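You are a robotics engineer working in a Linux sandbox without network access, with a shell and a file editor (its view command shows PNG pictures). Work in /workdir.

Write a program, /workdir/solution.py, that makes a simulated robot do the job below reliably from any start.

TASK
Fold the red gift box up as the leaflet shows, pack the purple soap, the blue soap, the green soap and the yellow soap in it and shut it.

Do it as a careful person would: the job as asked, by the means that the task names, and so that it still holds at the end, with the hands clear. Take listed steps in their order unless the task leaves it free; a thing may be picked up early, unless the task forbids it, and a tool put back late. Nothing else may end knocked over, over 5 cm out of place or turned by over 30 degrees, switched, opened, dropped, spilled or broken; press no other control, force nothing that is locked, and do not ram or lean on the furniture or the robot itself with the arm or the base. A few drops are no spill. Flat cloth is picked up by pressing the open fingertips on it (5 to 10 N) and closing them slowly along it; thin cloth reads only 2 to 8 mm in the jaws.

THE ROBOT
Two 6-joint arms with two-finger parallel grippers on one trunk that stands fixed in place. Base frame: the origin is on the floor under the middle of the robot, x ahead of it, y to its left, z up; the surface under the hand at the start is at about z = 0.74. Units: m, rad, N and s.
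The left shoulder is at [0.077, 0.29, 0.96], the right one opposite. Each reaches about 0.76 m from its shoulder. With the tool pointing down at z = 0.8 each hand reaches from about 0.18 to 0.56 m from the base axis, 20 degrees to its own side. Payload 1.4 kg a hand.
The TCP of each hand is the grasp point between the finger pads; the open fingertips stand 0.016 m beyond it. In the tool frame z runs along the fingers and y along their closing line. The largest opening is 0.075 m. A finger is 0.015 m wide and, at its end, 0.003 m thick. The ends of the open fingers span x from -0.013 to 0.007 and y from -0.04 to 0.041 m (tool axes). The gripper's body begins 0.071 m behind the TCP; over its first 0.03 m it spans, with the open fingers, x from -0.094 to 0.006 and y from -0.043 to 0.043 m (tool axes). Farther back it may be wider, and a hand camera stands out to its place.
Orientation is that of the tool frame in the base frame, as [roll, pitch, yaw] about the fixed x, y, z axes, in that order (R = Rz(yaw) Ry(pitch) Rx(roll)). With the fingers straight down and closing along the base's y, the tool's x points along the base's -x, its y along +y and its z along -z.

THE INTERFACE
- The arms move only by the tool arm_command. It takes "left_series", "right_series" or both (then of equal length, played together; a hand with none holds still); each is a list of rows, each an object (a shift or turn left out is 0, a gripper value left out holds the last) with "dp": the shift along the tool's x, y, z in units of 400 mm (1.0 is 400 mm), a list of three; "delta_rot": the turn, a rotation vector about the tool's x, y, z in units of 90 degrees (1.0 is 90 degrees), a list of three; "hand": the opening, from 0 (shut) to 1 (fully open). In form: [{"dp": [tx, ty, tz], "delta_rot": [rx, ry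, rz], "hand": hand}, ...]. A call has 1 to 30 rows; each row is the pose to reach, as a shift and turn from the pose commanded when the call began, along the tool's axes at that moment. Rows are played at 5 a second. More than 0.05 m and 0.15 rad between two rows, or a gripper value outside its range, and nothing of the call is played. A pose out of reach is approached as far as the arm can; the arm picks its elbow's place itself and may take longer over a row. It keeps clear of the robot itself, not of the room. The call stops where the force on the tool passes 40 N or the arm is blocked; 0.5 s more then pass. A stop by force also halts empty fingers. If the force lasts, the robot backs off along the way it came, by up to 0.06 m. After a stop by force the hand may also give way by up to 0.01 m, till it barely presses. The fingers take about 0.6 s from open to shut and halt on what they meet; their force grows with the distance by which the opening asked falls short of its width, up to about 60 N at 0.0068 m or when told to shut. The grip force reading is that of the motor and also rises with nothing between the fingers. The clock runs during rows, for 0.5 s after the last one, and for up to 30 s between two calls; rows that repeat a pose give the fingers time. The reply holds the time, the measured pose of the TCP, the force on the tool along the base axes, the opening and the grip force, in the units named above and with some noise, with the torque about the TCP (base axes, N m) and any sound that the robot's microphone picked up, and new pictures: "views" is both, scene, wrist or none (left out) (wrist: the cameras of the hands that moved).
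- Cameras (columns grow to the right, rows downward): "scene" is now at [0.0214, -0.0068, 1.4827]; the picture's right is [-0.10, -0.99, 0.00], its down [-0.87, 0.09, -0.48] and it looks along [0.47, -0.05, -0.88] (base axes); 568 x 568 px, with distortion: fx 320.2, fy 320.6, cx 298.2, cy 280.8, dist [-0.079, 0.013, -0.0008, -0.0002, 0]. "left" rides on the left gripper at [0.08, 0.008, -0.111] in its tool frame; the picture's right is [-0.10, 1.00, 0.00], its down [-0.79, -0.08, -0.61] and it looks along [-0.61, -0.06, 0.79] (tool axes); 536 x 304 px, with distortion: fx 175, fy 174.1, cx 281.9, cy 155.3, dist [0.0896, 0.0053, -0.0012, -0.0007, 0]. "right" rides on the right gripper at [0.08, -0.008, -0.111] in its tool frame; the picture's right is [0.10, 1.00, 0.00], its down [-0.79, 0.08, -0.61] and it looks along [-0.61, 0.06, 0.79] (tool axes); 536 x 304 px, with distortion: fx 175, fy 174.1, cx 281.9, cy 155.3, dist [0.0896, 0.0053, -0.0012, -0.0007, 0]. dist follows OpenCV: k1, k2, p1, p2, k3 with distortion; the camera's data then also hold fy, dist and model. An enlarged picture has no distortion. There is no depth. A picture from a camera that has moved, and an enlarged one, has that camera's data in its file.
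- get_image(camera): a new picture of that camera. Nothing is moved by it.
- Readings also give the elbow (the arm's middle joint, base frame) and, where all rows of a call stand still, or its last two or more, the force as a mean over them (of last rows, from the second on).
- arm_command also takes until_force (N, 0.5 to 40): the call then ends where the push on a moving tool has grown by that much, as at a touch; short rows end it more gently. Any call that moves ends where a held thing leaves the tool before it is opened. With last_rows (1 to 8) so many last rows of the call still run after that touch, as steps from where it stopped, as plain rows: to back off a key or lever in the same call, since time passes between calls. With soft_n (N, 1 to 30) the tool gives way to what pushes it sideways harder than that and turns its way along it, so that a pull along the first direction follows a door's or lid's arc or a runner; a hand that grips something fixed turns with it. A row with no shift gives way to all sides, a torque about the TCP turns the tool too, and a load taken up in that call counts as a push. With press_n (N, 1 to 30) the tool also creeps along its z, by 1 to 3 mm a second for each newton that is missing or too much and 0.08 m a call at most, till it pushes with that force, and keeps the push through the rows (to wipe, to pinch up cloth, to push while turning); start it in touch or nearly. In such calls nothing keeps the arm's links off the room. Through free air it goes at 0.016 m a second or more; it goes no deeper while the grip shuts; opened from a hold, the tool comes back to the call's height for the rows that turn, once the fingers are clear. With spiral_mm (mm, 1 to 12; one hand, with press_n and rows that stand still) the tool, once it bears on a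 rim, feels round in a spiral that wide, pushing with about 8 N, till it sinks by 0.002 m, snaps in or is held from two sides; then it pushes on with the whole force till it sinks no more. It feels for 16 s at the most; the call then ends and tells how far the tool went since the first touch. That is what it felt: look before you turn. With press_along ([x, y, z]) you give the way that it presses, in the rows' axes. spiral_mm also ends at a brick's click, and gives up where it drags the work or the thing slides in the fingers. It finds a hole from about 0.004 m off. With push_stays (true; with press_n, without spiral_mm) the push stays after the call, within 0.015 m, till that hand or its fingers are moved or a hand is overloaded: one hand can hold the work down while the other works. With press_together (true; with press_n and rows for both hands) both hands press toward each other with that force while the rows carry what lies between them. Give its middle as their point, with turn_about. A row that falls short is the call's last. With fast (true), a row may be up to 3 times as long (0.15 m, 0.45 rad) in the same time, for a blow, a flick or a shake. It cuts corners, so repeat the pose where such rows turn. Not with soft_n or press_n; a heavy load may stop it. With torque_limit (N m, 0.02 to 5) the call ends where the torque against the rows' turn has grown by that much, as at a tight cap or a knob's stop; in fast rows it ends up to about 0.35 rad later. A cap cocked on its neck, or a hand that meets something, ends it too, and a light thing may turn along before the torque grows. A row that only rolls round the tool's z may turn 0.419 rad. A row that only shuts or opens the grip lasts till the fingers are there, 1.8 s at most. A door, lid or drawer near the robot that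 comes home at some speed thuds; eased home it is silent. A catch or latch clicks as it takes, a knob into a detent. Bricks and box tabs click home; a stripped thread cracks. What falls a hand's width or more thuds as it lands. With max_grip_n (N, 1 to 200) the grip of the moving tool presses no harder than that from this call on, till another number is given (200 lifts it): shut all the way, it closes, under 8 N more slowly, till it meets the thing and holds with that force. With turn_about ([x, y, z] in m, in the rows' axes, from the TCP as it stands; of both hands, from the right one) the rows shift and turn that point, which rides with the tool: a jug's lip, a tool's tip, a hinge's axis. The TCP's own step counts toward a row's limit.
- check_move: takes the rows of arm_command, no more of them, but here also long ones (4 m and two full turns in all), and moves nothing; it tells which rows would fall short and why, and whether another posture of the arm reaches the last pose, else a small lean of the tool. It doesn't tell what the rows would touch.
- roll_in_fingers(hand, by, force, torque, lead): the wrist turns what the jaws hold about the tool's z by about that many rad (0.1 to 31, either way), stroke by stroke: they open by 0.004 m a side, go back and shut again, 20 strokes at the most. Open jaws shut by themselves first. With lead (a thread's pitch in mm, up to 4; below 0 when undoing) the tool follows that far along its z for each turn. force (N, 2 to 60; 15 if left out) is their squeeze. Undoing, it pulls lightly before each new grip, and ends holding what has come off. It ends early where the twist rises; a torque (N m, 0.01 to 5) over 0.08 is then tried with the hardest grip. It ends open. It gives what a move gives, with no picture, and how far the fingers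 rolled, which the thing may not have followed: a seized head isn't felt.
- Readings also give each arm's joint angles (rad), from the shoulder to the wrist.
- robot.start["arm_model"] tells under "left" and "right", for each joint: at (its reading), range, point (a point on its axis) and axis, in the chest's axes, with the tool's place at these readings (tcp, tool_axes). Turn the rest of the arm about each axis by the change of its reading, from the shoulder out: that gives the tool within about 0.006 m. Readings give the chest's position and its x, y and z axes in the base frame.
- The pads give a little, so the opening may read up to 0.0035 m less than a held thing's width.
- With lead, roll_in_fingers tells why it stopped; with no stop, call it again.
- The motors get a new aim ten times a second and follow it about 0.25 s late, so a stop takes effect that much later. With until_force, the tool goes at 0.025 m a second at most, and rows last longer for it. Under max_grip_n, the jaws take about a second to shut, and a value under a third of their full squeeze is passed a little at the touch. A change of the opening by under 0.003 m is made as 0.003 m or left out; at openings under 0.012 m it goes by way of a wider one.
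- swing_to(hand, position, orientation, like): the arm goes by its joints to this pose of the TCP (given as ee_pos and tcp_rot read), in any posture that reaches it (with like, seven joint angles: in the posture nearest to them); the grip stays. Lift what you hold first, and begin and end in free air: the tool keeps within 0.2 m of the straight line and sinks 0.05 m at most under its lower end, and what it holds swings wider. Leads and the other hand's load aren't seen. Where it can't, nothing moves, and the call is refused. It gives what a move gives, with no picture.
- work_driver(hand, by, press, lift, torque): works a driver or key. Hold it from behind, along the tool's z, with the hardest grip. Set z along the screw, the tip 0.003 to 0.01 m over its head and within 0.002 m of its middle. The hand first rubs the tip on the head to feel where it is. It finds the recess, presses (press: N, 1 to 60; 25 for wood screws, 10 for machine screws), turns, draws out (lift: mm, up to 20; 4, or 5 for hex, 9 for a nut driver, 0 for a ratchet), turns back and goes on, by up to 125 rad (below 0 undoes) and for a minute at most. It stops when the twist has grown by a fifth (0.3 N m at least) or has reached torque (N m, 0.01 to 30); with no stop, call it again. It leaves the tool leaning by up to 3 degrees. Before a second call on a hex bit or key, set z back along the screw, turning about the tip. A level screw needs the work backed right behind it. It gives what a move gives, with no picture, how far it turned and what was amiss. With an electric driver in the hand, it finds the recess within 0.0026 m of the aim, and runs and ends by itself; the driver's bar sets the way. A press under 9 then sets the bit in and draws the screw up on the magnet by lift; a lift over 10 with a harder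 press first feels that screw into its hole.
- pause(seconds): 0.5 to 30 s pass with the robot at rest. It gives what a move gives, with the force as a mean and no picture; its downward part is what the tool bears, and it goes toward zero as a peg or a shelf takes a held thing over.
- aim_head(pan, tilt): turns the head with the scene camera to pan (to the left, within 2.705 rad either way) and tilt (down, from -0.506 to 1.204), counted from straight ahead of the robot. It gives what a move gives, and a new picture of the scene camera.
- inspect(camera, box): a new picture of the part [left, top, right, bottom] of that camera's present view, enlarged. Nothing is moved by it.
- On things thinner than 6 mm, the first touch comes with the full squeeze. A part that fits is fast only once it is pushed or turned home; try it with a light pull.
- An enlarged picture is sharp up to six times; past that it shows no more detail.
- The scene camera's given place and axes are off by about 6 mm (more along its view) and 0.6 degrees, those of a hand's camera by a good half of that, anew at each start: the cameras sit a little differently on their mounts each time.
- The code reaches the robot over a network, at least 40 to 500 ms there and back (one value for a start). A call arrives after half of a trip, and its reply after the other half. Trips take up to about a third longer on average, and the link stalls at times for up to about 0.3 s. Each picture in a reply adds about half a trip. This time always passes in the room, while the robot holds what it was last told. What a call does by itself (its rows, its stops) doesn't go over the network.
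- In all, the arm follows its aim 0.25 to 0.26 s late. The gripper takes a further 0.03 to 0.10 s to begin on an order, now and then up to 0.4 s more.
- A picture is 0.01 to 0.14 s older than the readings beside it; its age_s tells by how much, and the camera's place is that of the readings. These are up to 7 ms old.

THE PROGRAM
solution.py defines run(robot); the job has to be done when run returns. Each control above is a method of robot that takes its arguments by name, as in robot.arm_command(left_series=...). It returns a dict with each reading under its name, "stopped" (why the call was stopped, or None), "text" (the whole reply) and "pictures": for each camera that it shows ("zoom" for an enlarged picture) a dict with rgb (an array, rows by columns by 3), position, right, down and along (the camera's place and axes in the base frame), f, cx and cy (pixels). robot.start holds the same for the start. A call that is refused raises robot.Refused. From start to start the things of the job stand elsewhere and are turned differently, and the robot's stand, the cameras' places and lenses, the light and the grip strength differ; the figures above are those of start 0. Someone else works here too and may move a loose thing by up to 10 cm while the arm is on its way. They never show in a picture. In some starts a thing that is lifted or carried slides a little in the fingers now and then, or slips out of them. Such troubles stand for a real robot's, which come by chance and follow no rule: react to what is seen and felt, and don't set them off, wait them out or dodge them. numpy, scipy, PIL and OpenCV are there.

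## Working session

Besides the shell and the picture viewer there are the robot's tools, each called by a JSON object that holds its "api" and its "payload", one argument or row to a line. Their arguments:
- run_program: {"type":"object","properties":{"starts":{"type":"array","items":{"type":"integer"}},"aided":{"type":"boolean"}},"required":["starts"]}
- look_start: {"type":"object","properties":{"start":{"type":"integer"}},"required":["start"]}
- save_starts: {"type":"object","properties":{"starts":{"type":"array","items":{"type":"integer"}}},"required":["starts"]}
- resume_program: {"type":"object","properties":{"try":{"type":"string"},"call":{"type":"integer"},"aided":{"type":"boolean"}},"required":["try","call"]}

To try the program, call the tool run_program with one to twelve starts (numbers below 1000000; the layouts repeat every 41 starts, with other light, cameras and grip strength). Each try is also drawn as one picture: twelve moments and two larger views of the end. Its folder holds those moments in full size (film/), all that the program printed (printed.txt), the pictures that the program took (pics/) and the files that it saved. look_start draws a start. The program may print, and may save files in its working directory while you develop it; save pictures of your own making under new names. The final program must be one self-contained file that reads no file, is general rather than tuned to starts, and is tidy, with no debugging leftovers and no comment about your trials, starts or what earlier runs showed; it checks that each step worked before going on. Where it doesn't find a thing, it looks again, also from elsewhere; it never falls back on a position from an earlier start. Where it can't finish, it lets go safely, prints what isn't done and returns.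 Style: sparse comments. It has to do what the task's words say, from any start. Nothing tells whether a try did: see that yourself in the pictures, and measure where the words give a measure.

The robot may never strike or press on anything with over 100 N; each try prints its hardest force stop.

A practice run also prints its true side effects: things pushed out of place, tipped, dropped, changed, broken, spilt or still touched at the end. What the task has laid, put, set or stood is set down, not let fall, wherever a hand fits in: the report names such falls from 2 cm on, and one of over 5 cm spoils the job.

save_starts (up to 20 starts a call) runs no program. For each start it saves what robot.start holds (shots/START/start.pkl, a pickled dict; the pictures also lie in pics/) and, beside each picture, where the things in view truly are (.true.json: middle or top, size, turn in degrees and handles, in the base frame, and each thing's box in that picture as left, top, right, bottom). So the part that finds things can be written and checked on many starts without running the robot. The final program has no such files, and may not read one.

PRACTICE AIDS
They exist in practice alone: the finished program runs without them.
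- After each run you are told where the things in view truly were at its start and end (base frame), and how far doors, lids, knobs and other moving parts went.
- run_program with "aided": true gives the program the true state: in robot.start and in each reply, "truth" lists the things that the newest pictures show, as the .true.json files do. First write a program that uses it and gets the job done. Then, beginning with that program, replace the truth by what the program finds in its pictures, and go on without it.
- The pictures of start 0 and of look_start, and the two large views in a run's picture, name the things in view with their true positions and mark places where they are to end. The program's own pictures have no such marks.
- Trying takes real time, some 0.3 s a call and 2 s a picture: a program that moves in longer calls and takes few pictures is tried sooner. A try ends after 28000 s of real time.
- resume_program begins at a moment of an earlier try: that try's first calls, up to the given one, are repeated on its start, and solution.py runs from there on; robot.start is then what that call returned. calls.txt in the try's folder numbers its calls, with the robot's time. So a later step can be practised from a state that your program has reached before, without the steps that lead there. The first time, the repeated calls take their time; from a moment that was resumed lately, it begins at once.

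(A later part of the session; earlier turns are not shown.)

```bash
cd /workdir; cat src/m_main.py; for r in 208 234 205; do echo == $r; grep -n "STOP" runs/104_start$r/log.txt | cut -c1-260 | head -12; done
```

```text
ENOUGH = {"side": 80, "front ear": 68, "front": 22, "back ear": 89, "wing": 88, "flap": 52, "back": 19}
MAKERS = {name: make for make, names in STAGES for name in names}


def folded(box, name, tries=0):
    angles = box.angles
    if name == "inner":
        return angles["front"] > 80 and angles["rim"] + angles["inner"] > 150
    if name == "lid":
        return angles["back"] + angles["lid"] >= 23 - 2 * min(tries, 3) and angles["lid"] >= 14
    if name == "back" and angles["back"] + angles["lid"] < 42:
        return False
    if name == "shut":
        return angles["back"] > 80 and angles["back"] + angles["lid"] > 173
    return angles[name] >= ENOUGH[name.rstrip("+-")] - 3 * min(tries, 3)


def make_way(rig, plan, names):
    """Moves the soaps out of the way of these jobs."""
    if names != ["shut"]:
        later = np.concatenate([plan[name][1] for name in names[:-1]])
        clear_the_table(rig, plan[names[0]][1], later, plan["shut"][0].but(T=plan["back"][0].T))


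def better_place(rig, jobs, planned, least):
    """A place to which the box can slide past the soaps, and where the first of these jobs scores at least so."""
    soaps = rig.room.soap_blocks(rig.inside())

    def better(place):
        return (place is not None and np.abs(gap(place, rig.box.place) * [1, 1, 0, 0, 0, 0.2]).max() > 0.012
                and way_for_box(rig.room, rig.box, place, soaps)[1] >= 0.003
                and best_way(rig, jobs[0], place, soaps, True)[0] >= least)

    if better(planned):
        return planned
    place = find_place(rig, jobs, rig.box, soaps)[1]
    return place if better(place) else None


def get_ready(rig, name, jobs, plan, seed):
    """Moves the box, or else the soaps, if the job can't be done well as things stand. Returns the job."""
    ahead = list(plan)[list(plan).index(name):]
    for least in (GOOD, GOOD - 2, GOOD - 3, GOOD - 6, GOOD - 9, GOOD - 13):
        job = MAKERS[name](rig.box.but(T=HOME), name, np.random.default_rng(seed))
        coming = {**{name: jobs[name] for name in ahead}, name: job}
        if name == "shut" or least <= GOOD - 3 or not in_the_way(rig, rig.box.footprint(), 0.005):
            score = best_way(rig, job, rig.box.place, rig.room.soap_blocks(rig.inside()), True)[0]
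            if score >= least:
                return job
            place = better_place(rig, list(coming.values()), plan[name][0].place, max(least - 1, score + 2))
            if place is not None and move_box(rig, place):
                continue
        plan.update(plan_places(rig, coming))
        make_way(rig, plan, ahead)
    raise Failed(f"there is no way to fold the {name}")


def fold(rig, name, jobs, plan):
    tried = []
    while not folded(rig.box, name, len(tried)):
        if len(tried) == 9:
            raise Failed(f"the {name} does not stay folded")
        job = get_ready(rig, name, jobs, plan, len(tried))
        for R in tried:
            job.work.liking -= 2 * np.exp(-((job.work.attitudes() - R) ** 2).sum((1, 2)) / 0.3)
        _, hand, way, helpers_way = best_way(rig, job, rig.box.place, rig.room.soap_blocks(rig.inside()), True)
        earlier = {name: rig.box.angles[name] for name in job.after}
        if hand:
            perform(rig, job, hand, way, helpers_way)
        look(rig, earlier)
        if folded(rig.box, "inner") or (rig.clicks and rig.box.angles["front"] > 78):
            rig.box = rig.box.but(LATCHED)
        tried.append(job.work.attitudes()[way])


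def do_the_job(rig):
    rig.tell_anew()
    survey(rig)
    look(rig)
    for hand in SIDE:
        calibrate(rig, hand)
    jobs = nominal_jobs()
    plan = plan_places(rig, jobs, True)
    make_way(rig, plan, list(plan))
    for name in list(plan)[:-1]:
        fold(rig, name, jobs, plan)
    rig.to_do.remove("folding the box")
    pack(rig)
    rig.to_do.remove("packing the soaps")
    fold(rig, "shut", jobs, plan)


def run(robot):
    rig = Rig(robot)
    try:
        do_the_job(rig)
        print("The box is folded, packed and shut.")
    except (Failed, robot.Refused, ValueError) as trouble:
        print(f"Not done: {', '.join(rig.to_do)} ({trouble}).")
        with contextlib.suppress(robot.Refused):
            rig.back_off(*SIDE)
== 208
244:     STOP 369 11 12 left e[0 16 17] L[[2.5120322132315422, 2.4825868338193167, -1.8778862511435617]] F[2 0 2] q[ 0.47  0.5   1.96  0.35  1.37 -0.27] right e[4 0 1] L[[0.0, 0.0, -16.99999999999998]] F[0 4 2] q[0.53 0.65 2.04 0.12 1.15 0.59]
252:     STOP 384 11 12 left e[-1 15 18] L[[2.492532901270909, 2.502163656487722, -1.877886251143562]] F[1 1 4] q[ 0.48  0.49  1.96  0.36  1.38 -0.26] right e[0 1 2] L[[0.0, 0.0, -16.999999999999982]] F[-2 -2 1] q[0.58 0.66 1.94 0.15 1.27 0.21]
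260:     STOP 399 11 12 left e[0 17 17] L[[2.470906364776595, 2.523522332826181, -1.877886251143561]] F[0 0 4] q[ 0.48  0.49  1.98  0.35  1.38 -0.24] right e[2 2 1] L[[0.0, 0.0, -16.999999999999975]] F[1 2 1] q[0.51 0.66 2.05 0.1  1.08 0.41]
268:     STOP 414 11 12 left e[0 16 17] L[[2.449350175526434, 2.5444502245897054, -1.87788625114356]] F[2 0 2] q[ 0.48  0.48  2.    0.34  1.38 -0.24] right e[4 2 2] L[[0.0, 0.0, -16.999999999999964]] F[-2 -1 2] q[ 0.55  0.68  1.97  0.15  1.03 -0.07]
276:     STOP 429 11 12 left e[-1 16 17] L[[2.401138838252544, 2.5899952716561465, -1.8778862511435597]] F[0 0 4] q[ 0.49  0.47  2.01  0.33  1.39 -0.21] right e[3 0 2] L[[0.0, 0.0, -16.99999999999996]] F[0 1 1] q[0.63 0.67 2.01 0.08 1.2  0.74]
300:     STOP 466 12 14 left e[2 20 15] L[[2.384499478747757, 2.6053225258339245, -1.8778862511435594]] F[2 0 1] q[ 0.51  0.6   1.79  0.61  1.41 -0.19] right e[3 3 2] L[[0.0, 0.0, -16.99999999999996]] F[-1 -2 0] q[0.62 0.71 2.01 0.01 0.98 0.46]
== 234
234:     STOP 339 12 14 left e[1 -2 20] L[[-1.2493199017002916, 3.2583358254653287, -1.955108035814065]] F[-1 0 4] q[0.1  0.7  1.62 0.83 1.55 0.47] right e[-1 0 6] L[[0.0, 0.0, -16.99999999999998]] F[1 1 3] q[ 0.9   0.92  1.41  0.46  1.6  -1.27]
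242:     STOP 354 12 14 left e[1 -3 21] L[[-1.2659238787260656, 3.2844727246301697, -1.8999146439857844]] F[-2 0 4] q[0.1  0.69 1.64 0.81 1.55 0.47] right e[0 2 6] L[[0.0, 0.0, -16.999999999999986]] F[1 0 4] q[ 0.87  0.8   1.61  0.39  1.41 -1.45]
250:     STOP 369 11 12 left e[0 6 23] L[[-1.2753133270202281, 3.2934964924363563, -1.8778862511435617]] F[-2 -1 5] q[0.1  0.79 1.49 1.01 1.45 0.47] right e[-3 1 7] L[[0.0, 0.0, -16.99999999999998]] F[0 -1 3] q[ 0.89  0.96  1.31  0.49  1.44 -1.33]
268:     STOP 400 11 12 left e[0 -1 20] L[[-1.27113802843319, 3.2590342835961073, -1.9398205203101113]] F[0 -1 4] q[0.12 0.71 1.6  0.85 1.58 0.49] right e[-3 -1 6] L[[0.0, 0.0, -16.999999999999964]] F[3 3 3] q[ 0.88  0.87  1.54  0.25  1.6  -1.11]
== 205
208:     STOP 328 5 9 right e[-6 -6 -19] L[[0.0, 0.0, -12.8]] F[-1 -2 1] q[0.26 1.07 1.03 0.86 1.12 0.07]
425:     STOP 633 19 19 right e[8 55 -33] L[[0.6513341669580508, 1.23864790252512, -0.8552866049010593]] F[0 22 6] q[0.54 0.99 1.16 0.62 1.31 1.1 ] left e[-15 -41 -3] L[[-0.22322460625960383, -0.4245081931242551, 0.0]] F[0 -18 1] q[-0.07  1.05  1.26  0.42  1.0
430:     STOP 643 19 19 right e[1 66 -28] L[[0.732997754055345, 1.192140560515679, -0.8552866049010591]] F[2 19 -1] q[ 0.74  1.01  1.    0.94  1.51 -1.77] left e[-11 -33 -7] L[[-0.2512122706572469, -0.4085692425288584, 0.0]] F[0 -13 1] q[-0.1   1.15  1.18  0.3
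435:     STOP 655 19 19 right e[-9 56 -31] L[[0.7866147065114647, 1.1574636611905786, -0.8552866049010589]] F[2 21 11] q[ 0.73  0.84  1.43  0.41  1.51 -1.72] left e[-12 -38 -1] L[[-0.2695878199651463, -0.39668480963583014, 0.0]] F[0 -13 3] q[-0.12  1.14  1.25 
452:     STOP 684 19 19 right e[12 55 -33] L[[0.7437072888122196, 1.1854890518450152, -0.8552866049010588]] F[2 20 1] q[0.48 1.05 1.07 0.74 1.14 1.09] left e[-15 -41 -1] L[[-0.2548826318951533, -0.4062896440072951, 0.0]] F[-1 -15 0] q[-0.05  1.11  1.18  0.41  
457:     STOP 694 19 19 right e[1 67 -30] L[[0.7824355800316467, 1.160292802088057, -0.8552866049010587]] F[2 21 0] q[ 0.74  0.98  1.07  0.91  1.52 -1.74] left e[-11 -33 -7] L[[-0.2681555538407952, -0.39765441002673557, 0.0]] F[0 -11 1] q[-0.08  1.16  1.18  0.
462:     STOP 704 19 19 right e[2 67 -30] L[[0.8444352929203084, 1.1159811197092042, -0.8552866049010588]] F[1 16 2] q[0.72 1.   1.02 0.88 1.87 1.34] left e[-11 -30 -1] L[[-0.28940403457445113, -0.382467953744369, 0.0]] F[0 -9 2] q[-0.1   1.18  1.19  0.34  0.7
470:     STOP 719 19 19 right e[20 52 -30] L[[0.7790587434303312, 1.1625628145444749, -0.8552866049010589]] F[5 19 0] q[0.5  1.02 1.13 0.69 1.13 1.12] left e[-18 -42 0] L[[-0.2669982477159651, -0.3984323864672389, 0.0]] F[-3 -15 1] q[-0.05  1.1   1.22  0.36  0
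478:     STOP 734 19 19 right e[2 65 -27] L[[0.7955391587657662, 1.1513480231220588, -0.8552866049010586]] F[1 17 0] q[ 0.73  0.95  1.11  0.89  1.51 -1.74] left e[-11 -33 -7] L[[-0.2726463994802562, -0.3945888641609484, 0.0]] F[0 -11 0] q[-0.07  1.15  1.25  0.
```

```bash
cd /workdir; sed -n 255,470p src/h_strokes.py
```

```text
LEANS = (15, 0), (8, 0), (8, -10)


def fold_side(box, name, rng):
    def moment(angle):
        return np.interp(angle, [25, 60, 130, 138, 146, 155], [0.26, 0.13, 0.2, 0.36, 0.55, 0.62])

    work = lever(box, [name], 48.2, rising(box.angles[name], 157), moment, LEANS, (-35, 0, 35), rng, 7)
    after = {name: 86, "front ear" + name[-1]: -32, "back ear" + name[-1]: -32}
    return Job(work, pin(work, (-40, -55), (40, 55), 17, rng, box.frames[name][:3, 1]), [name], after)


def fold_wing(box, name, rng):
    def moment(angle):
        return np.interp(angle, [25, 60, 160, 172], [0.22, 0.12, 0.2, 0.35])

    alongs = np.sign(FLAT[name][1, 1]) * np.array([-8, 14, 36])
    work = lever(box, [name], 40, rising(box.angles[name], 172), moment, LEANS, alongs, rng, 7)
    return Job(work, pin(work, (-45, 190), (45, 275), 17, rng, box.frames[name][:3, 1], 46), [name], {name: 96})


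def fold_flap(box, name, rng):
    def moment(angle):
        return np.interp(angle, [25, 60], [0.22, 0.12])

    work = lever(box, [name], 38.8, rising(box.angles[name], 122), moment, LEANS, (-30, 0, 30), rng, 4)
    return Job(work, pin(work, (-50, 145), (50, 240), 17, rng, -EX), [name], {name: 68})


def raise_front(box, name, rng):
    names = ["front", "rim", "inner"]
    now = np.array([box.angles[n] for n in names])
    way = np.array([(0, 0, 0), (1, 1, 1), (2, 2, 2), (4, 4, 4), (8, 8, 7), (12, 13, 10), (18, 20, 12), (27, 26, 12),
                    (42, 30, 11), (57, 32, 10), (72, 32, 10), (84, 32, 10)])
    way = list(way + np.linspace(1, 0, len(way))[:, None] * (now if now @ [2, 1, 1] > 9 else [0, 7, 4]))
    work = lever(box, names, 44.6, way, lambda angle: 0.12, ((15, 0), (8, 0), (8, -15)), (-18, 0, 18), rng, 4)
    return Job(work, pin(work, (-42, -10), (42, 70), 17, rng), names, {"front": 40, "rim": 6, "inner": 13})


LATCHED = {"front": 89.4, "rim": 85, "inner": 95, "front ear+": 90, "front ear-": 90, "side+": 89, "side-": 89}
# Three angles, how far from its crease the inner wall is touched, the opening and the push.
ROLL = [(0, 0, 0, 34, 60, 0), (64, 0, 0, 34, 60, 1), (86, 4, 30, 34, 60, 2), (88, 6, 56, 33, 60, 3),
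        (88, 8, 78, 33, 60, 3.5), (88, 10, 94, 33, 58, 4), (88, 11, 108, 34, 55, 4), (88, 12, 120, 35, 48, 4),
        (89, 15, 128, 36, 42, 4), (90, 22, 130, 37, 35, 4), (90, 32, 130, 37, 28, 4)]


def curled(box):
    return box.angles["rim"] + box.angles["inner"] > 80


def roll_front(box, name, rng):
    """The inner finger rolls the wall's top over the ears; then both fingers take the double wall."""
    names = ["front", "rim", "inner"]
    flip, lean, tilt, along = every((1, -1), (-8, 0, 10), TILTS, (-46, -23, 0, 23, 46))
    path = Path(-np.abs(lean) / 8 - np.interp(np.abs(tilt), [0, 20, 30, 40], [0, 1.2, 5, 9]))
    now = np.minimum([box.angles[n] for n in names], [82, 46, 70])
    way = ROLL
    if curled(box):
        # Rolled before, the wall is stood up by the outer finger.
        way = [(*row[:4], opening, row[5]) for row, opening in zip(way[6:], (37, 33, 30, 27, 23))]
        for share in np.linspace(0, 1, 5):
            X = box.but({"front": now[0] + (85 - now[0]) * share})
            R, across, down, rise = astride(-EY, 0.8 * (88 - X.angles["front"]), tilt, flip)
            at = apply(X.frames["front"], MM * np.c_[48 + 0 * along, along, -1.5 + 0 * along])
            T = pose(at + 0.009 * down - across * 0.02 + rise, R)
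            if not share:
                path.add(shifted(T, 0.04 * UP - 0.02 * EY), 0.05, X, times=3)
                path.add(shifted(T, 0.012 * UP - 0.006 * EY), 0.05, X, times=2, steer=EVERY_WAY)
            path.add(T, 0.04, X, 2.5 * share * X.frames["front"][:3, 2], at)
    for *state, reach, opening, push in way:
        state = np.maximum(state, now)
        X, opening = box.but(zip(names, state)), opening * MM
        F = X.frames["inner"]
        R, across, _, rise = astride(-EY, lean * np.interp(sum(state[1:]), [90, 140], [1, 0]), tilt, flip)
        T = pose(apply(F, MM * np.c_[reach + 0 * along, along, 0 * along]) + across * opening / 2 + rise, R)
        inward = np.c_[np.ones(len(R)), -np.sign(dot(R[..., 1], across)), np.ones(len(R))]
        T, at = against(X, "inner", T, (ONE_FINGER + EY * opening / 2) * inward[:, None])
        if not path.poses:
            path.add(shifted(T, 0.04 * UP - 0.02 * EY), opening, X, times=3)
            path.add(shifted(T, -0.008 * EY - 0.016 * F[:3, 2]), opening, X, times=2, steer=EVERY_WAY)
        firm = sum(state) > 180
        pull = np.interp(sum(state), [110, 140, 190, 215], [0, 1, 1, 0])
        path.add(T, opening, X, push * F[:3, 2] + pull * F[:3, 0], at, "held" if 180 < sum(state) < 200 else None,
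                 1 + firm, EY + UP if firm else None)
    X = box.but(zip(names, (90, 90, 90)))
    for opening, height in ((20, 15), (15.5, 15), (12.1, 15)):
        T = pose(X.point(0, opening / 2 - 88, height) + along[:, None] * MM * F[:3, 1] + rise, R)
        path.add(T, opening * MM, X, times=2)
    path.add(T, opening * MM, X, -3 * UP, mark="latch", times=5)
    path.add(T, opening * MM, X, -3 * UP, times=7)
    path.add(T, 0.034, X, times=3)
    for height in (0.02, 0.045, 0.065, 0.065, 0.065):
        path.add(shifted(T, height * UP), 0.034, X)
    work = path.finish(names + ["front ear+", "front ear-"], 250, rng)
    helper = pin(work, (-65, 10), (65, 70), 17, rng, 0 * EX)
    return Job(work, helper, names, LATCHED)


def sweep(box, name, middle, swing):
    """The steps of shut fingers round an ear, and for which ways of holding them only their tips will touch it.
    Until the sides are locked, the touch has to be low down."""
    front = name.startswith("front")
    goal, height = (145, -0.01) if front else (176, 0.004)
    start, steps, sure = box.angles[name], [], True
    for share in np.linspace(0, 1, 15):
        angle = start + (goal - start) * share
        X = box.but({name: angle})
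        F, R = X.frames[name], turn(swing * (share - 0.5)) @ middle
        axes = F[:3, :3] * [1, np.sign(F[2, 1]), 1]
        along, up, ahead = np.moveaxis(SHUT_FINGERS @ np.swapaxes(R, 1, 2) @ axes, -1, 0)
        tips = (SHUT_FINGERS[:, 2] > -0.022) & (up < 0.012)
        lead = np.where(tips, ahead, -1).max(1, keepdims=True)
        weight = tips * np.exp((ahead - lead) / 0.003)
        radius = 0.039 - (weight * along).sum(1, keepdims=True) / weight.sum(1, keepdims=True)
        overhang = (-0.05 if front and angle < 50 else 0.55) * np.maximum(up - 0.007, 0)
        sure &= ~(~tips & (along + radius < 0.066) & (up + height < 0.029) & (ahead > lead + overhang)).any(1)
        T = pose(F[:3, 3] + np.c_[radius, height + 0 * lead, -HALF_CARD - lead] @ axes.T, R)
        push = np.interp(angle, [130, 175], [1.8, 3.4]) * min(1, (angle - start) / 20)
        steps.append((T, 0, X, push * F[:3, 2], F[:3, 3] + axes @ [0.039, height, -HALF_CARD]))
    return steps, sure


def fold_ear(box, name, rng):
    front, ways = name.startswith("front"), []
    for _ in range(14 if front else 3):
        middle = leaning(rng, 2500, 50)
        swing = rng.normal(0, [0.2, 0.2, 0.7], (len(middle), 3)) * (rng.uniform(size=(len(middle), 1)) < 0.7)
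        sure = sweep(box, name, middle, swing)[1]
        ways.append((middle[sure], swing[sure]))
    middle, swing = map(np.concatenate, zip(*ways))
    steps = sweep(box, name, middle, swing)[0]
    path = Path(-np.linalg.norm(swing, axis=1) - lean_of(middle) / 25)
    outside = shifted(steps[0][0], -0.009 * box.frames[name][:3, 2])
    for up in (0.05, 0.03, 0.012, 0.004, 0):
        path.add(shifted(outside, up * UP), 0, box, steer=None if up else EVERY_WAY)
    for i, step in enumerate(steps):
        path.add(*step, "deepest" if step is steps[-1] else None, steer=LEVEL if i > 6 and i % 2 == 0 else None)
    for (T, _, X, _, _), up in zip(steps[-2::-1], (0, 0, 0, 0.005, 0.02, 0.05)):
        path.add(shifted(T, up * UP), 0, X, times=3 if up == 0.05 else 1)
    work = path.finish([name], 250, rng)
    return Job(work, pin(work, (-65, -60), (65, 60), 12, rng, 0 * EX), [name], {name: 77 if front else 96})


def raise_lid(box, name, rng):
    """The outer pad lifts the lid by its flap and swings it up.
    If the back wall has given way instead, the other hand first presses that flat."""
    sprung = box.angles["back"] > 8
    box, spots = (box.but({"back": 0}), ((-30, 109), (30, 122))) if sprung else (box, ((-50, -55), (50, 40)))
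    flip, first, tilt, along = every((1, -1), (32, 24), TILTS, (-30, 0, 30))
    path = Path((first - 32) / 4 - np.abs(tilt) / 14 - np.abs(along) / 30, -along * MM)
    back, lid = box.angles["back"], box.angles["lid"]
    start, steps = back + lid, []
    for gain in [g for g in (0, 4, 10, 18, 27, 36, 46, 57, 68, 79, 90) if g == 0 or start + g <= 94]:
        X = box.but({"back": back + 0.1 * gain, "lid": lid + 0.9 * gain})
        F, angle = X.frames["lid"], start + gain
        R, across, down, rise = astride(EY, first + np.interp(angle, [60, 110], [0, -6]), tilt, flip)
        edge = apply(F, MM * np.c_[164.5 + 0 * along, along, -1.5 + 0 * along])
        depth = max(np.interp(angle, [30, 68], [-0.006, 0.025]), min(0.02, 0.2 * np.sin(start * DEG) - 0.006))
        on_edge = (across @ F[:3, 0] > 0)[:, None]
        tip = edge + depth * np.where(on_edge, down, -F[:3, 0])
        force = 1.2 * min(1, gain / 14) * F[:3, 2] - np.interp(angle, [30, 60], [5, 0]) * F[:3, 0]
        steps.append((pose(tip - across * 0.036 + rise, R), 0.072, X, force, np.where(on_edge, edge, tip)))
        if gain == 0:
            slide = down
    T, opening, X, force, at = steps[0]
    if sprung:
        path.add(shifted(T, 0.02 * EY - 0.055 * slide + 0.1 * UP), opening, X, times=6)
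    for up in (0.055, 0.03, 0.012, 0.004, 0):
        path.add(shifted(T, 0.01 * EY - up * slide), opening, X, steer=None if up else EVERY_WAY)
    for share in (0.2, 0.6, 1):
        path.add(T, opening, X, share * force, at)
    for step in steps[1:]:
        path.add(*step)
    for T, opening, X, _, _ in [s for s in steps[::-1] if s[2].angles["back"] + s[2].angles["lid"] > 33]:
        path.add(T, opening, X)
    path.add(shifted(T, 0.025 * EY + 0.02 * UP), opening, X)
    path.add(shifted(T, 0.035 * EY + 0.06 * UP), opening, X, times=2)
    work = path.finish(["lid", "flap"], 250, rng)
    return Job(work, pin(work, *spots, 18, rng, -EX), ["lid", "flap"], {"lid": 31, "back": 2})


def behind_lid(box, at, lean, tilt, along, flip):
    """Shut fingers whose tips touch the lid's outer face so far up it, and where they touch."""
    F, R = box.frames["lid"], astride(EY, lean, tilt, flip)[0]
    touch = apply(F, MM * np.c_[at + 0 * along, along, -1.5 + 0 * along])
    ends = SHUT_FINGERS[SHUT_FINGERS[:, 2] == 0] @ np.swapaxes(R, 1, 2)
    return pose(touch - (ends @ F[:3, 2]).max(1)[:, None] * F[:3, 2], R), touch


def get_under_lid(path, box, peak, *hand):
    """The fingertips lift the lid to a peak angle, so that its edge doesn't catch on the hand behind them."""
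    back, start = box.angles["back"], box.angles["back"] + box.angles["lid"]
    T = behind_lid(box, 148, *hand)[0]
    path.add(shifted(T, 0.04 * EY), 0, box, times=3)
    for angle in np.linspace(start, max(peak, start), 7):
        X = box.but({"lid": angle - back})
        at = np.interp(angle, [55, 75, 104], [148, 122, 80])
        T, touch = behind_lid(X, at, *hand)
        path.add(T, 0, X, min(1, (angle - start) / 40) * 170 / at * X.frames["lid"][:3, 2], touch)


def wedge(box, lean, tilt, along, flip):
    """Shut fingers whose tips have got under the back wall's top edge, and where they touch it."""
    R, across, _, rise = astride(EY, lean, tilt, flip)
    edge = apply(box.frames["back"], MM * np.c_[48 + 0 * along, along, -1.5 + 0 * along])
    depth = min(0.008, edge[0, 2] - TABLE - 0.0055)
    return pose(edge - depth * (EY + UP) + across * 0.003 + rise, R), edge


def raise_back(box, name, rng):
    """Shut fingers wedge under the raised lid and push the back wall up by its top edge."""
    flip, lean, tilt, along = every((1, -1), (56, 50), TILTS, (-40, -20, 0, 20, 40))
    path = Path((lean - 56) / 3 - np.abs(tilt) / 14 - np.abs(along) / 30, -along * MM)
    start, steps = box.angles["back"], []
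    for gain in [g for g in (0, 3, 6, 10, 15, 22, 30, 39, 48, 56, 62) if g == 0 or start + g <= 66]:
```

```bash
cd /workdir; sed -n 412,440p runs/104_start205/log.txt | cut -c1-330; echo ======; sed -n 362,385p runs/104_start212/log.txt | cut -c1-330; echo =====; grep -n "job back" runs/104_start217/log.txt | cut -c1-200
```

```text
  box 614 268,86,-28 moved [0. 0.] 0.1 err [0. 0.] 0.0 [0.03]  front 88 rim 84 inner 92 back 27 lid 42 flap 64 side+ 90 fe+ 90 be+ 90 wing+ 90 side- 88 fe- 90 be- 97 wing- 89
  soap green 252,124,-33 moved 7 err [ 847. -532.    0.] 0 []
## PKL(7)
     off [ 7. -1. -4.] -5
CK 617 carry t=3265 clock=1306
     offset [-0. -4.] -2
  carry yellow left 46,136,-10 -> 316,90,-30 leans 7 20 tip 15
  box 627 268,86,-28 moved [-0.  0.] -0.1 err [0. 0.] 0.0 [0.03]  front 88 rim 84 inner 93 back 27 lid 42 flap 64 side+ 91 fe+ 90 be+ 90 wing+ 91 side- 88 fe- 90 be- 97 wing- 89
## PKL(6)
     off [ -4.   4. -10.] 0
CK 628 before back t=3306 clock=1330
  job back right z [ 0.   -0.74 -0.67] x [1. 0. 0.] p [ 0. 40.] | pin [  0. -95.] [-0.51  0.43 -0.75] from 27,42,64
     632 2  27,42,64  w0 g44 e[-2 -1 1] L[0 0 0] x[0 0 0] F[1 2 3] t-0 | e[1 -1 -3] F[-2 -2 0] t-2
     STOP 633 19 19 right e[8 55 -33] L[[0.6513341669580508, 1.23864790252512, -0.8552866049010593]] F[0 22 6] q[0.54 0.99 1.16 0.62 1.31 1.1 ] left e[-15 -41 -3] L[[-0.22322460625960383, -0.4245081931242551, 0.0]] F[0 -18 1] q[-0.07  1.05  1.26  0.42  1.01  1.2 ]
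  box 638 266,90,-32 moved [ 5. -2.] -3.8 err [0. 0.] 0.0 [0.12]  front 87 rim 84 inner 92 back 48 lid 47 flap 62 side+ 91 fe+ 90 be+ 90 wing+ 90 side- 88 fe- 90 be- 97 wing- 89
CK 638 before back t=3355 clock=1356
  job back right z [ 0.   -0.66 -0.75] x [-1.  0.  0.] p [ 0. 40.] | pin [  0. -95.] [-0.65  0.52 -0.56] from 48,47,62
     642 2  48,47,62  w0 g44 e[0 -2 1] L[0 0 0] x[0 0 0] F[1 1 2] t-1 | e[0 -1 -3] F[-3 -3 -2] t-2
     STOP 643 19 19 right e[1 66 -28] L[[0.732997754055345, 1.192140560515679, -0.8552866049010591]] F[2 19 -1] q[ 0.74  1.01  1.    0.94  1.51 -1.77] left e[-11 -33 -7] L[[-0.2512122706572469, -0.4085692425288584, 0.0]] F[0 -13 1] q[-0.1   1.15  1.18  0.34  0.74  0.66]
  box 649 269,92,-35 moved [-2. -4.] -2.6 err [0. 0.] 0.0 [0.04]  front 89 rim 84 inner 92 back 39 lid 38 flap 65 side+ 90 fe+ 90 be+ 90 wing+ 91 side- 89 fe- 90 be- 97 wing- 89
CK 650 before back t=3434 clock=1393
  job back right z [ 0.   -0.74 -0.67] x [-1.  0.  0.] p [ 0. 41.] | pin [  0. -95.] [-0.64  0.48 -0.6 ] from 39,38,65
     654 2  39,38,65  w0 g44 e[-1 -2 3] L[0 0 0] x[0 0 0] F[-1 1 -1] t0 | e[0 0 -2] F[-3 -3 -1] t-2
     STOP 655 19 19 right e[-9 56 -31] L[[0.7866147065114647, 1.1574636611905786, -0.8552866049010589]] F[2 21 11] q[ 0.73  0.84  1.43  0.41  1.51 -1.72] left e[-12 -38 -1] L[[-0.2695878199651463, -0.39668480963583014, 0.0]] F[0 -13 3] q[-0.12  1.14  1.25  0.32  0.77  1.52]
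  box 660 288,96,-31 moved [-14. -13.] 3.5 err [0. 0.] 0.0 [0.09]  front 89 rim 85 inner 93 back 51 lid 48 flap 65 side+ 89 fe+ 90 be+ 90 wing+ 90 side- 89 fe- 90 be- 97 wing- 89
CK 660 before back t=3490 clock=1427
  job back right z [-0.34 -0.7  -0.63] x [ 0.9 -0.3 -0.2] p [ 0. 40.] | pin [  0. -95.] [-0.63  0.5  -0.6 ] from 51,48,65
     664 2  51,48,65  w0 g44 e[1 -1 0] L[0 0 0] x[0 0 0] F[1 3 2] t-2 | e[1 1 -2] F[-4 -3 -1] t-0
     665 18 deepest 90,69,65  w0 g45 e[-3 26 -19] L[0 -1 -1] x[0 0 0] F[-2 5 5] t-1 | e[-11 -15 16] F[1 -6 6] t-0
======
## PKL(2)
     off [ 4.  1. -9.] -4
CK 516 tow_box t=3305 clock=1277
   tow_box 136,479,4 -> 145,456,11
  box 521 147,459,11 moved [-2. -2.] -0.2 err [0. 0.] 0.0 [0.04]  front 87 rim 84 inner 92 back 24 lid 42 flap 66 side+ 90 fe+ 90 be+ 90 wing+ 92 side- 89 fe- 90 be- 100 wing- 93
CK 521 before back t=3327 clock=1292
  job back right z [ 0.   -0.74 -0.67] x [1. 0. 0.] p [ 0. 40.] | pin [  0. -95.] [-0.6   0.46 -0.66] from 24,42,66
     525 2  24,42,66  w0 g40 e[0 2 -2] L[0 0 0] x[0 0 0] F[1 2 3] t-2 | e[0 0 -2] F[-2 -3 -1] t0
     STOP 526 19 19 right e[7 62 -38] L[[0.7708820769995761, 1.1680007049816505, -0.8552866049010602]] F[-1 23 8] q[0.68 0.99 1.16 0.6  1.41 1.29] left e[-10 -38 -5] L[[-0.26419594862417034, -0.4002960549392778, 0.0]] F[0 -15 1] q[-0.21  1.09  1.25  0.49  0.81  0.91]
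  box 531 137,463,8 moved [ 8. -6.] -2.6 err [0. 0.] 0.0 [0.05]  front 88 rim 84 inner 92 back 48 lid 50 flap 58 side+ 90 fe+ 90 be+ 90 wing+ 91 side- 89 fe- 90 be- 100 wing- 93
CK 531 before back t=3382 clock=1324
  job back right z [ 0.17 -0.73 -0.66] x [-1.  -0.1 -0.1] p [ 0. 40.] | pin [  0. -95.] [-0.71  0.37 -0.6 ] from 48,50,58
     535 2  48,50,58  w0 g41 e[-2 0 2] L[0 0 0] x[0 0 0] F[2 2 3] t-0 | e[0 -1 1] F[-4 -5 -3] t1
     STOP 536 19 19 right e[-9 56 -37] L[[0.8226731543592456, 1.1321191211941537, -0.8552866049010602]] F[0 21 8] q[ 0.81  0.93  1.25  0.52  1.38 -1.63] left e[-8 -42 -5] L[[-0.28194573581154736, -0.38799875376998283, 0.0]] F[1 -16 1] q[-0.23  1.03  1.43  0.23  0.8   0.94]
  box 542 143,471,13 moved [-7. -6.] 4.4 err [0. 0.] 0.0 [0.06]  front 89 rim 84 inner 93 back 50 lid 51 flap 60 side+ 89 fe+ 90 be+ 90 wing+ 91 side- 90 fe- 90 be- 100 wing- 92
CK 542 before back t=3445 clock=1362
  job back right z [ 0.   -0.74 -0.67] x [-1.  0.  0.] p [ 0. 40.] | pin [  0. -95.] [-0.64  0.48 -0.6 ] from 50,51,60
     546 2  50,50,60  w0 g40 e[1 2 -1] L[0 0 0] x[0 0 0] F[0 2 2] t-0 | e[1 -1 -3] F[-3 -4 -2] t-1
     547 18 deepest 90,69,60  w0 g40 e[-2 5 -4] L[0 -1 -1] x[0 0 0] F[1 5 2] t1 | e[-3 -8 -1] F[0 0 2] t-1
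     548 18 deepest 90,69,60  w0 g41 e[0 -6 3] L[0 -1 -1] x[0 -1 0] F[-1 -6 -1] t1 | e[0 0 -2] F[0 0 1] t-1
     549 41  90,90,90  w0 g40 e[-3 -1 -3] L[0 0 0] x[0 0 0] F[-1 -8 -1] t1 | e[0 -2 -2] F[1 -1 0] t-1
  box 553 145,474,15 moved [-3. -2.] 2.6 err [0. 0.] 0.0 [0.07]  front 89 rim 86 inner 95 back 88 lid 102 flap 86 side+ 90 fe+ 90 be+ 91 wing+ 92 side- 90 fe- 90 be- 101 wing- 92
## DONE
CK 553 end t=3506 clock=1404
=====
165:  job back ear- right z [-0.21 -0.05 -0.98] x [ 1.   0.2 -0.2] p [-85. 119.] | pin [ 56. -46.] [-0.05  0.29 -0.96] from -27
178:  job back ear+ right z [ 0.07 -0.18 -0.98] x [-0.5  0.8 -0.2] p [ 76. 120.] | pin [ 27. -19.] [-0.28  0.46 -0.84] from -24
292:  job back right z [-0.34 -0.78 -0.53] x [ 0.9 -0.3 -0.2] p [ 20. 169.] | pin [-44. -17.] [ 0.15  0.58 -0.8 ] from 0,36
302:  job back right z [-0.17 -0.82 -0.55] x [ 1.  -0.1 -0.1] p [  0. 157.] | pin [-23. -21.] [ 0.16  0.62 -0.77] from 12,51
337:  job back right z [ 0.   -0.66 -0.75] x [1. 0. 0.] p [ 0. 39.] | pin [  0. -91.] [ 0.01  0.81 -0.58] from 17,47,59
343:  job back right z [ 0.   -0.66 -0.75] x [1. 0. 0.] p [ 0. 39.] | pin [  0. -92.] [-0.    0.74 -0.67] from 44,51,31
349:  job back right z [-0.34 -0.62 -0.71] x [ 0.9 -0.2 -0.3] p [ 0. 40.] | pin [  0. -91.] [-0.    0.76 -0.65] from 54,44,0
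355:  job back right z [-0.5  -0.57 -0.65] x [ 0.9 -0.3 -0.4] p [ 0. 41.] | pin [  0. -93.] [ 0.01  0.71 -0.71] from 51,50,0
361:  job back right z [ 0.   -0.74 -0.67] x [1. 0. 0.] p [ 0. 40.] | pin [  0. -90.] [ 0.    0.9  -0.43] from 52,51,0
367:  job back right z [ 0.   -0.56 -0.83] x [1. 0. 0.] p [ 0. 39.] | pin [  0. -91.] [ 0.01  0.86 -0.51] from 52,51,0
373:  job back right z [-0.64 -0.5  -0.58] x [ 0.8 -0.4 -0.5] p [ 0. 41.] | pin [  0. -91.] [ 0.    0.84 -0.54] from 55,51,0
379:  job back right z [-0.64 -0.57 -0.51] x [ 0.8 -0.5 -0.4] p [ 0. 41.] | pin [  0. -91.] [-0.    0.84 -0.55] from 57,50,0
385:  job back right z [-0.64 -0.43 -0.63] x [ 0.8 -0.4 -0.5] p [ 0. 41.] | pin [  0. -91.] [-0.    0.92 -0.4 ] from 53,53,0
```

```bash
cd /workdir; sed -n 212,256p runs/104_start208/log.txt | cut -c1-260
```

```text
     314 4 press   w0 g38 e[1 0 4] L[0 0 -12] x[0 0 0] F[-2 0 20] t-2
     315 8 press   w0 g38 e[3 2 -1] L[0 0 -30] x[0 0 0] F[-2 -4 36] t-1
     319 12    w0 g38 e[0 -2 1] L[0 0 0] x[0 0 0] F[0 1 -2] t-0
  press right [-56. -80.  52.] z [ 0.26 -0.41 -0.88] x [ 0.69  0.71 -0.12]
     321 2    w0 g38 e[1 0 1] L[0 0 0] x[0 0 0] F[2 4 0] t-0
     322 4 press   w0 g38 e[0 -1 3] L[0 0 -12] x[0 0 0] F[-1 1 18] t-1
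     323 8 press   w0 g38 e[1 2 -3] L[0 0 -30] x[0 0 0] F[-1 -2 33] t-1
     327 12    w0 g38 e[0 0 -4] L[0 0 0] x[0 0 0] F[0 0 -2] t-1
  press right [-56. -92.  52.] z [ 0.26 -0.41 -0.88] x [ 0.69  0.71 -0.12]
     329 2    w0 g38 e[0 1 0] L[0 0 0] x[0 0 0] F[3 7 1] t0
     330 4 press   w0 g38 e[-1 0 0] L[0 0 -12] x[0 0 0] F[0 0 16] t-0
     331 8 press   w0 g38 e[2 1 -6] L[0 0 -30] x[0 0 0] F[0 -4 33] t-0
  ! 333 stopped in row 7 (left hand): the held thing left the tool; the commanded pose is now the measured one
     338 12    w0 g37 e[0 1 -4] L[0 0 0] x[0 0 0] F[0 0 -1] t-0
  press right [-56. -84.  52.] z [ 0.26 -0.41 -0.88] x [ 0.69  0.71 -0.12]
     340 2    w0 g37 e[1 -2 1] L[0 0 0] x[0 0 0] F[1 0 2] t-1
     341 4 press   w0 g37 e[2 0 0] L[0 0 -13] x[0 0 0] F[1 1 17] t-2
     342 8 press   w0 g38 e[3 1 -5] L[0 0 -32] x[0 0 0] F[2 2 35] t-2
     346 12    w0 g38 e[0 1 -5] L[0 0 0] x[0 0 0] F[2 3 -1] t-2
  press right [-56. -76.  52.] z [ 0.26 -0.41 -0.88] x [ 0.69  0.71 -0.12]
     348 2    w0 g37 e[1 0 3] L[0 0 0] x[0 0 0] F[0 -2 0] t2
     349 4 press   w0 g38 e[1 0 3] L[0 0 -13] x[0 0 0] F[0 1 21] t-1
     350 8 press   w0 g38 e[4 2 -2] L[0 0 -32] x[0 0 0] F[-2 -4 37] t0
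     354 12    w0 g38 e[2 0 -1] L[0 0 0] x[0 0 0] F[-1 1 -1] t0
     356 47  90,90,90  w34 g0 e[-3 2 -2] L[0 0 0] x[0 0 0] F[-2 0 0] t-2 | e[0 -1 -1] F[0 -5 -2] t-1
  box 359 102,291,0 moved [-1.  1.] -1.0 err [0. 0.] 0.0 [0.01]  front 54 rim 48 inner 63 side+ 86 fe+ 90 be+ -31 side- 85 fe- 79 be- -28
CK 360 before front t=2312 clock=806
  job front left z [-0.34  0.   -0.94] x [ 0.9  0.  -0.3] p [ 46. -92.] | pin [-13.  59.] [ 0.29 -0.38 -0.88] from 54,48,63
     364 4  54,48,63  w50 g0 e[-2 0 1] L[0 0 0] x[0 0 0] F[0 0 1] t-2 | e[1 -1 1] F[-2 2 13] t-3
     365 7  69,48,63  w40 g0 e[-1 4 1] L[0 1 0] x[0 0 0] F[-3 -2 3] t-2 | e[2 0 1] F[-3 2 25] t-2
     366 11  88,46,108  w38 g7 e[3 13 13] L[0 -4 -2] x[0 0 0] F[5 6 32] t-2 | e[2 1 0] F[-2 0 23] t-1
  ! 367 stopped in row 1 (left hand): the force on the tool passed its limit at 44 N (the readings are from after the stop); the commanded pose is now the measured one
     STOP 369 11 12 left e[0 16 17] L[[2.5120322132315422, 2.4825868338193167, -1.8778862511435617]] F[2 0 2] q[ 0.47  0.5   1.96  0.35  1.37 -0.27] right e[4 0 1] L[[0.0, 0.0, -16.99999999999998]] F[0 4 2] q[0.53 0.65 2.04 0.12 1.15 0.59]
  box 374 100,290,1 moved [1. 1.] 0.4 err [0. 0.] 0.0 [0.01]  front 50 rim 47 inner 63 side+ 86 fe+ 92 be+ -31 side- 84 fe- 79 be- -28
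CK 375 before front t=2363 clock=838
  job front left z [-0.34  0.   -0.94] x [ 0.9  0.  -0.3] p [ 46. -92.] | pin [-28.  32.] [ 0.21 -0.41 -0.89] from 50,47,63
     379 4  50,47,63  w50 g0 e[1 1 0] L[0 0 0] x[0 0 0] F[-3 -3 -1] t0 | e[0 0 3] F[-2 1 15] t-2
     380 7  68,47,63  w40 g0 e[-1 3 2] L[0 1 0] x[0 0 0] F[-2 -4 -1] t1 | e[1 2 1] F[-1 2 25] t-1
     381 11  88,46,108  w38 g4 e[3 13 14] L[0 -4 -2] x[0 0 0] F[8 4 32] t1 | e[1 2 1] F[-1 1 25] t-0
  ! 382 stopped in row 1 (left hand): the force on the tool passed its limit at 40 N (the readings are from after the stop); the commanded pose is now the measured one
     STOP 384 11 12 left e[-1 15 18] L[[2.492532901270909, 2.502163656487722, -1.877886251143562]] F[1 1 4] q[ 0.48  0.49  1.96  0.36  1.38 -0.26] right e[0 1 2] L[[0.0, 0.0, -16.999999999999982]] F[-2 -2 1] q[0.58 0.66 1.94 0.15 1.27 0.21]
  box 389 99,289,1 moved [1. 1.] 0.5 err [0. 0.] 0.0 [0.01]  front 51 rim 47 inner 63 side+ 86 fe+ 93 be+ -30 side- 84 fe- 79 be- -29
CK 390 before front t=2409 clock=868
  job front left z [-0.34  0.   -0.94] x [ 0.9  0.  -0.3] p [ 46. -92.] | pin [-14.  61.] [ 0.35 -0.41 -0.84] from 51,47,63
     394 4  51,47,63  w49 g0 e[0 -1 -2] L[0 0 0] x[0 0 0] F[-2 -1 1] t-2 | e[-1 2 1] F[-1 1 12] t-1
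```

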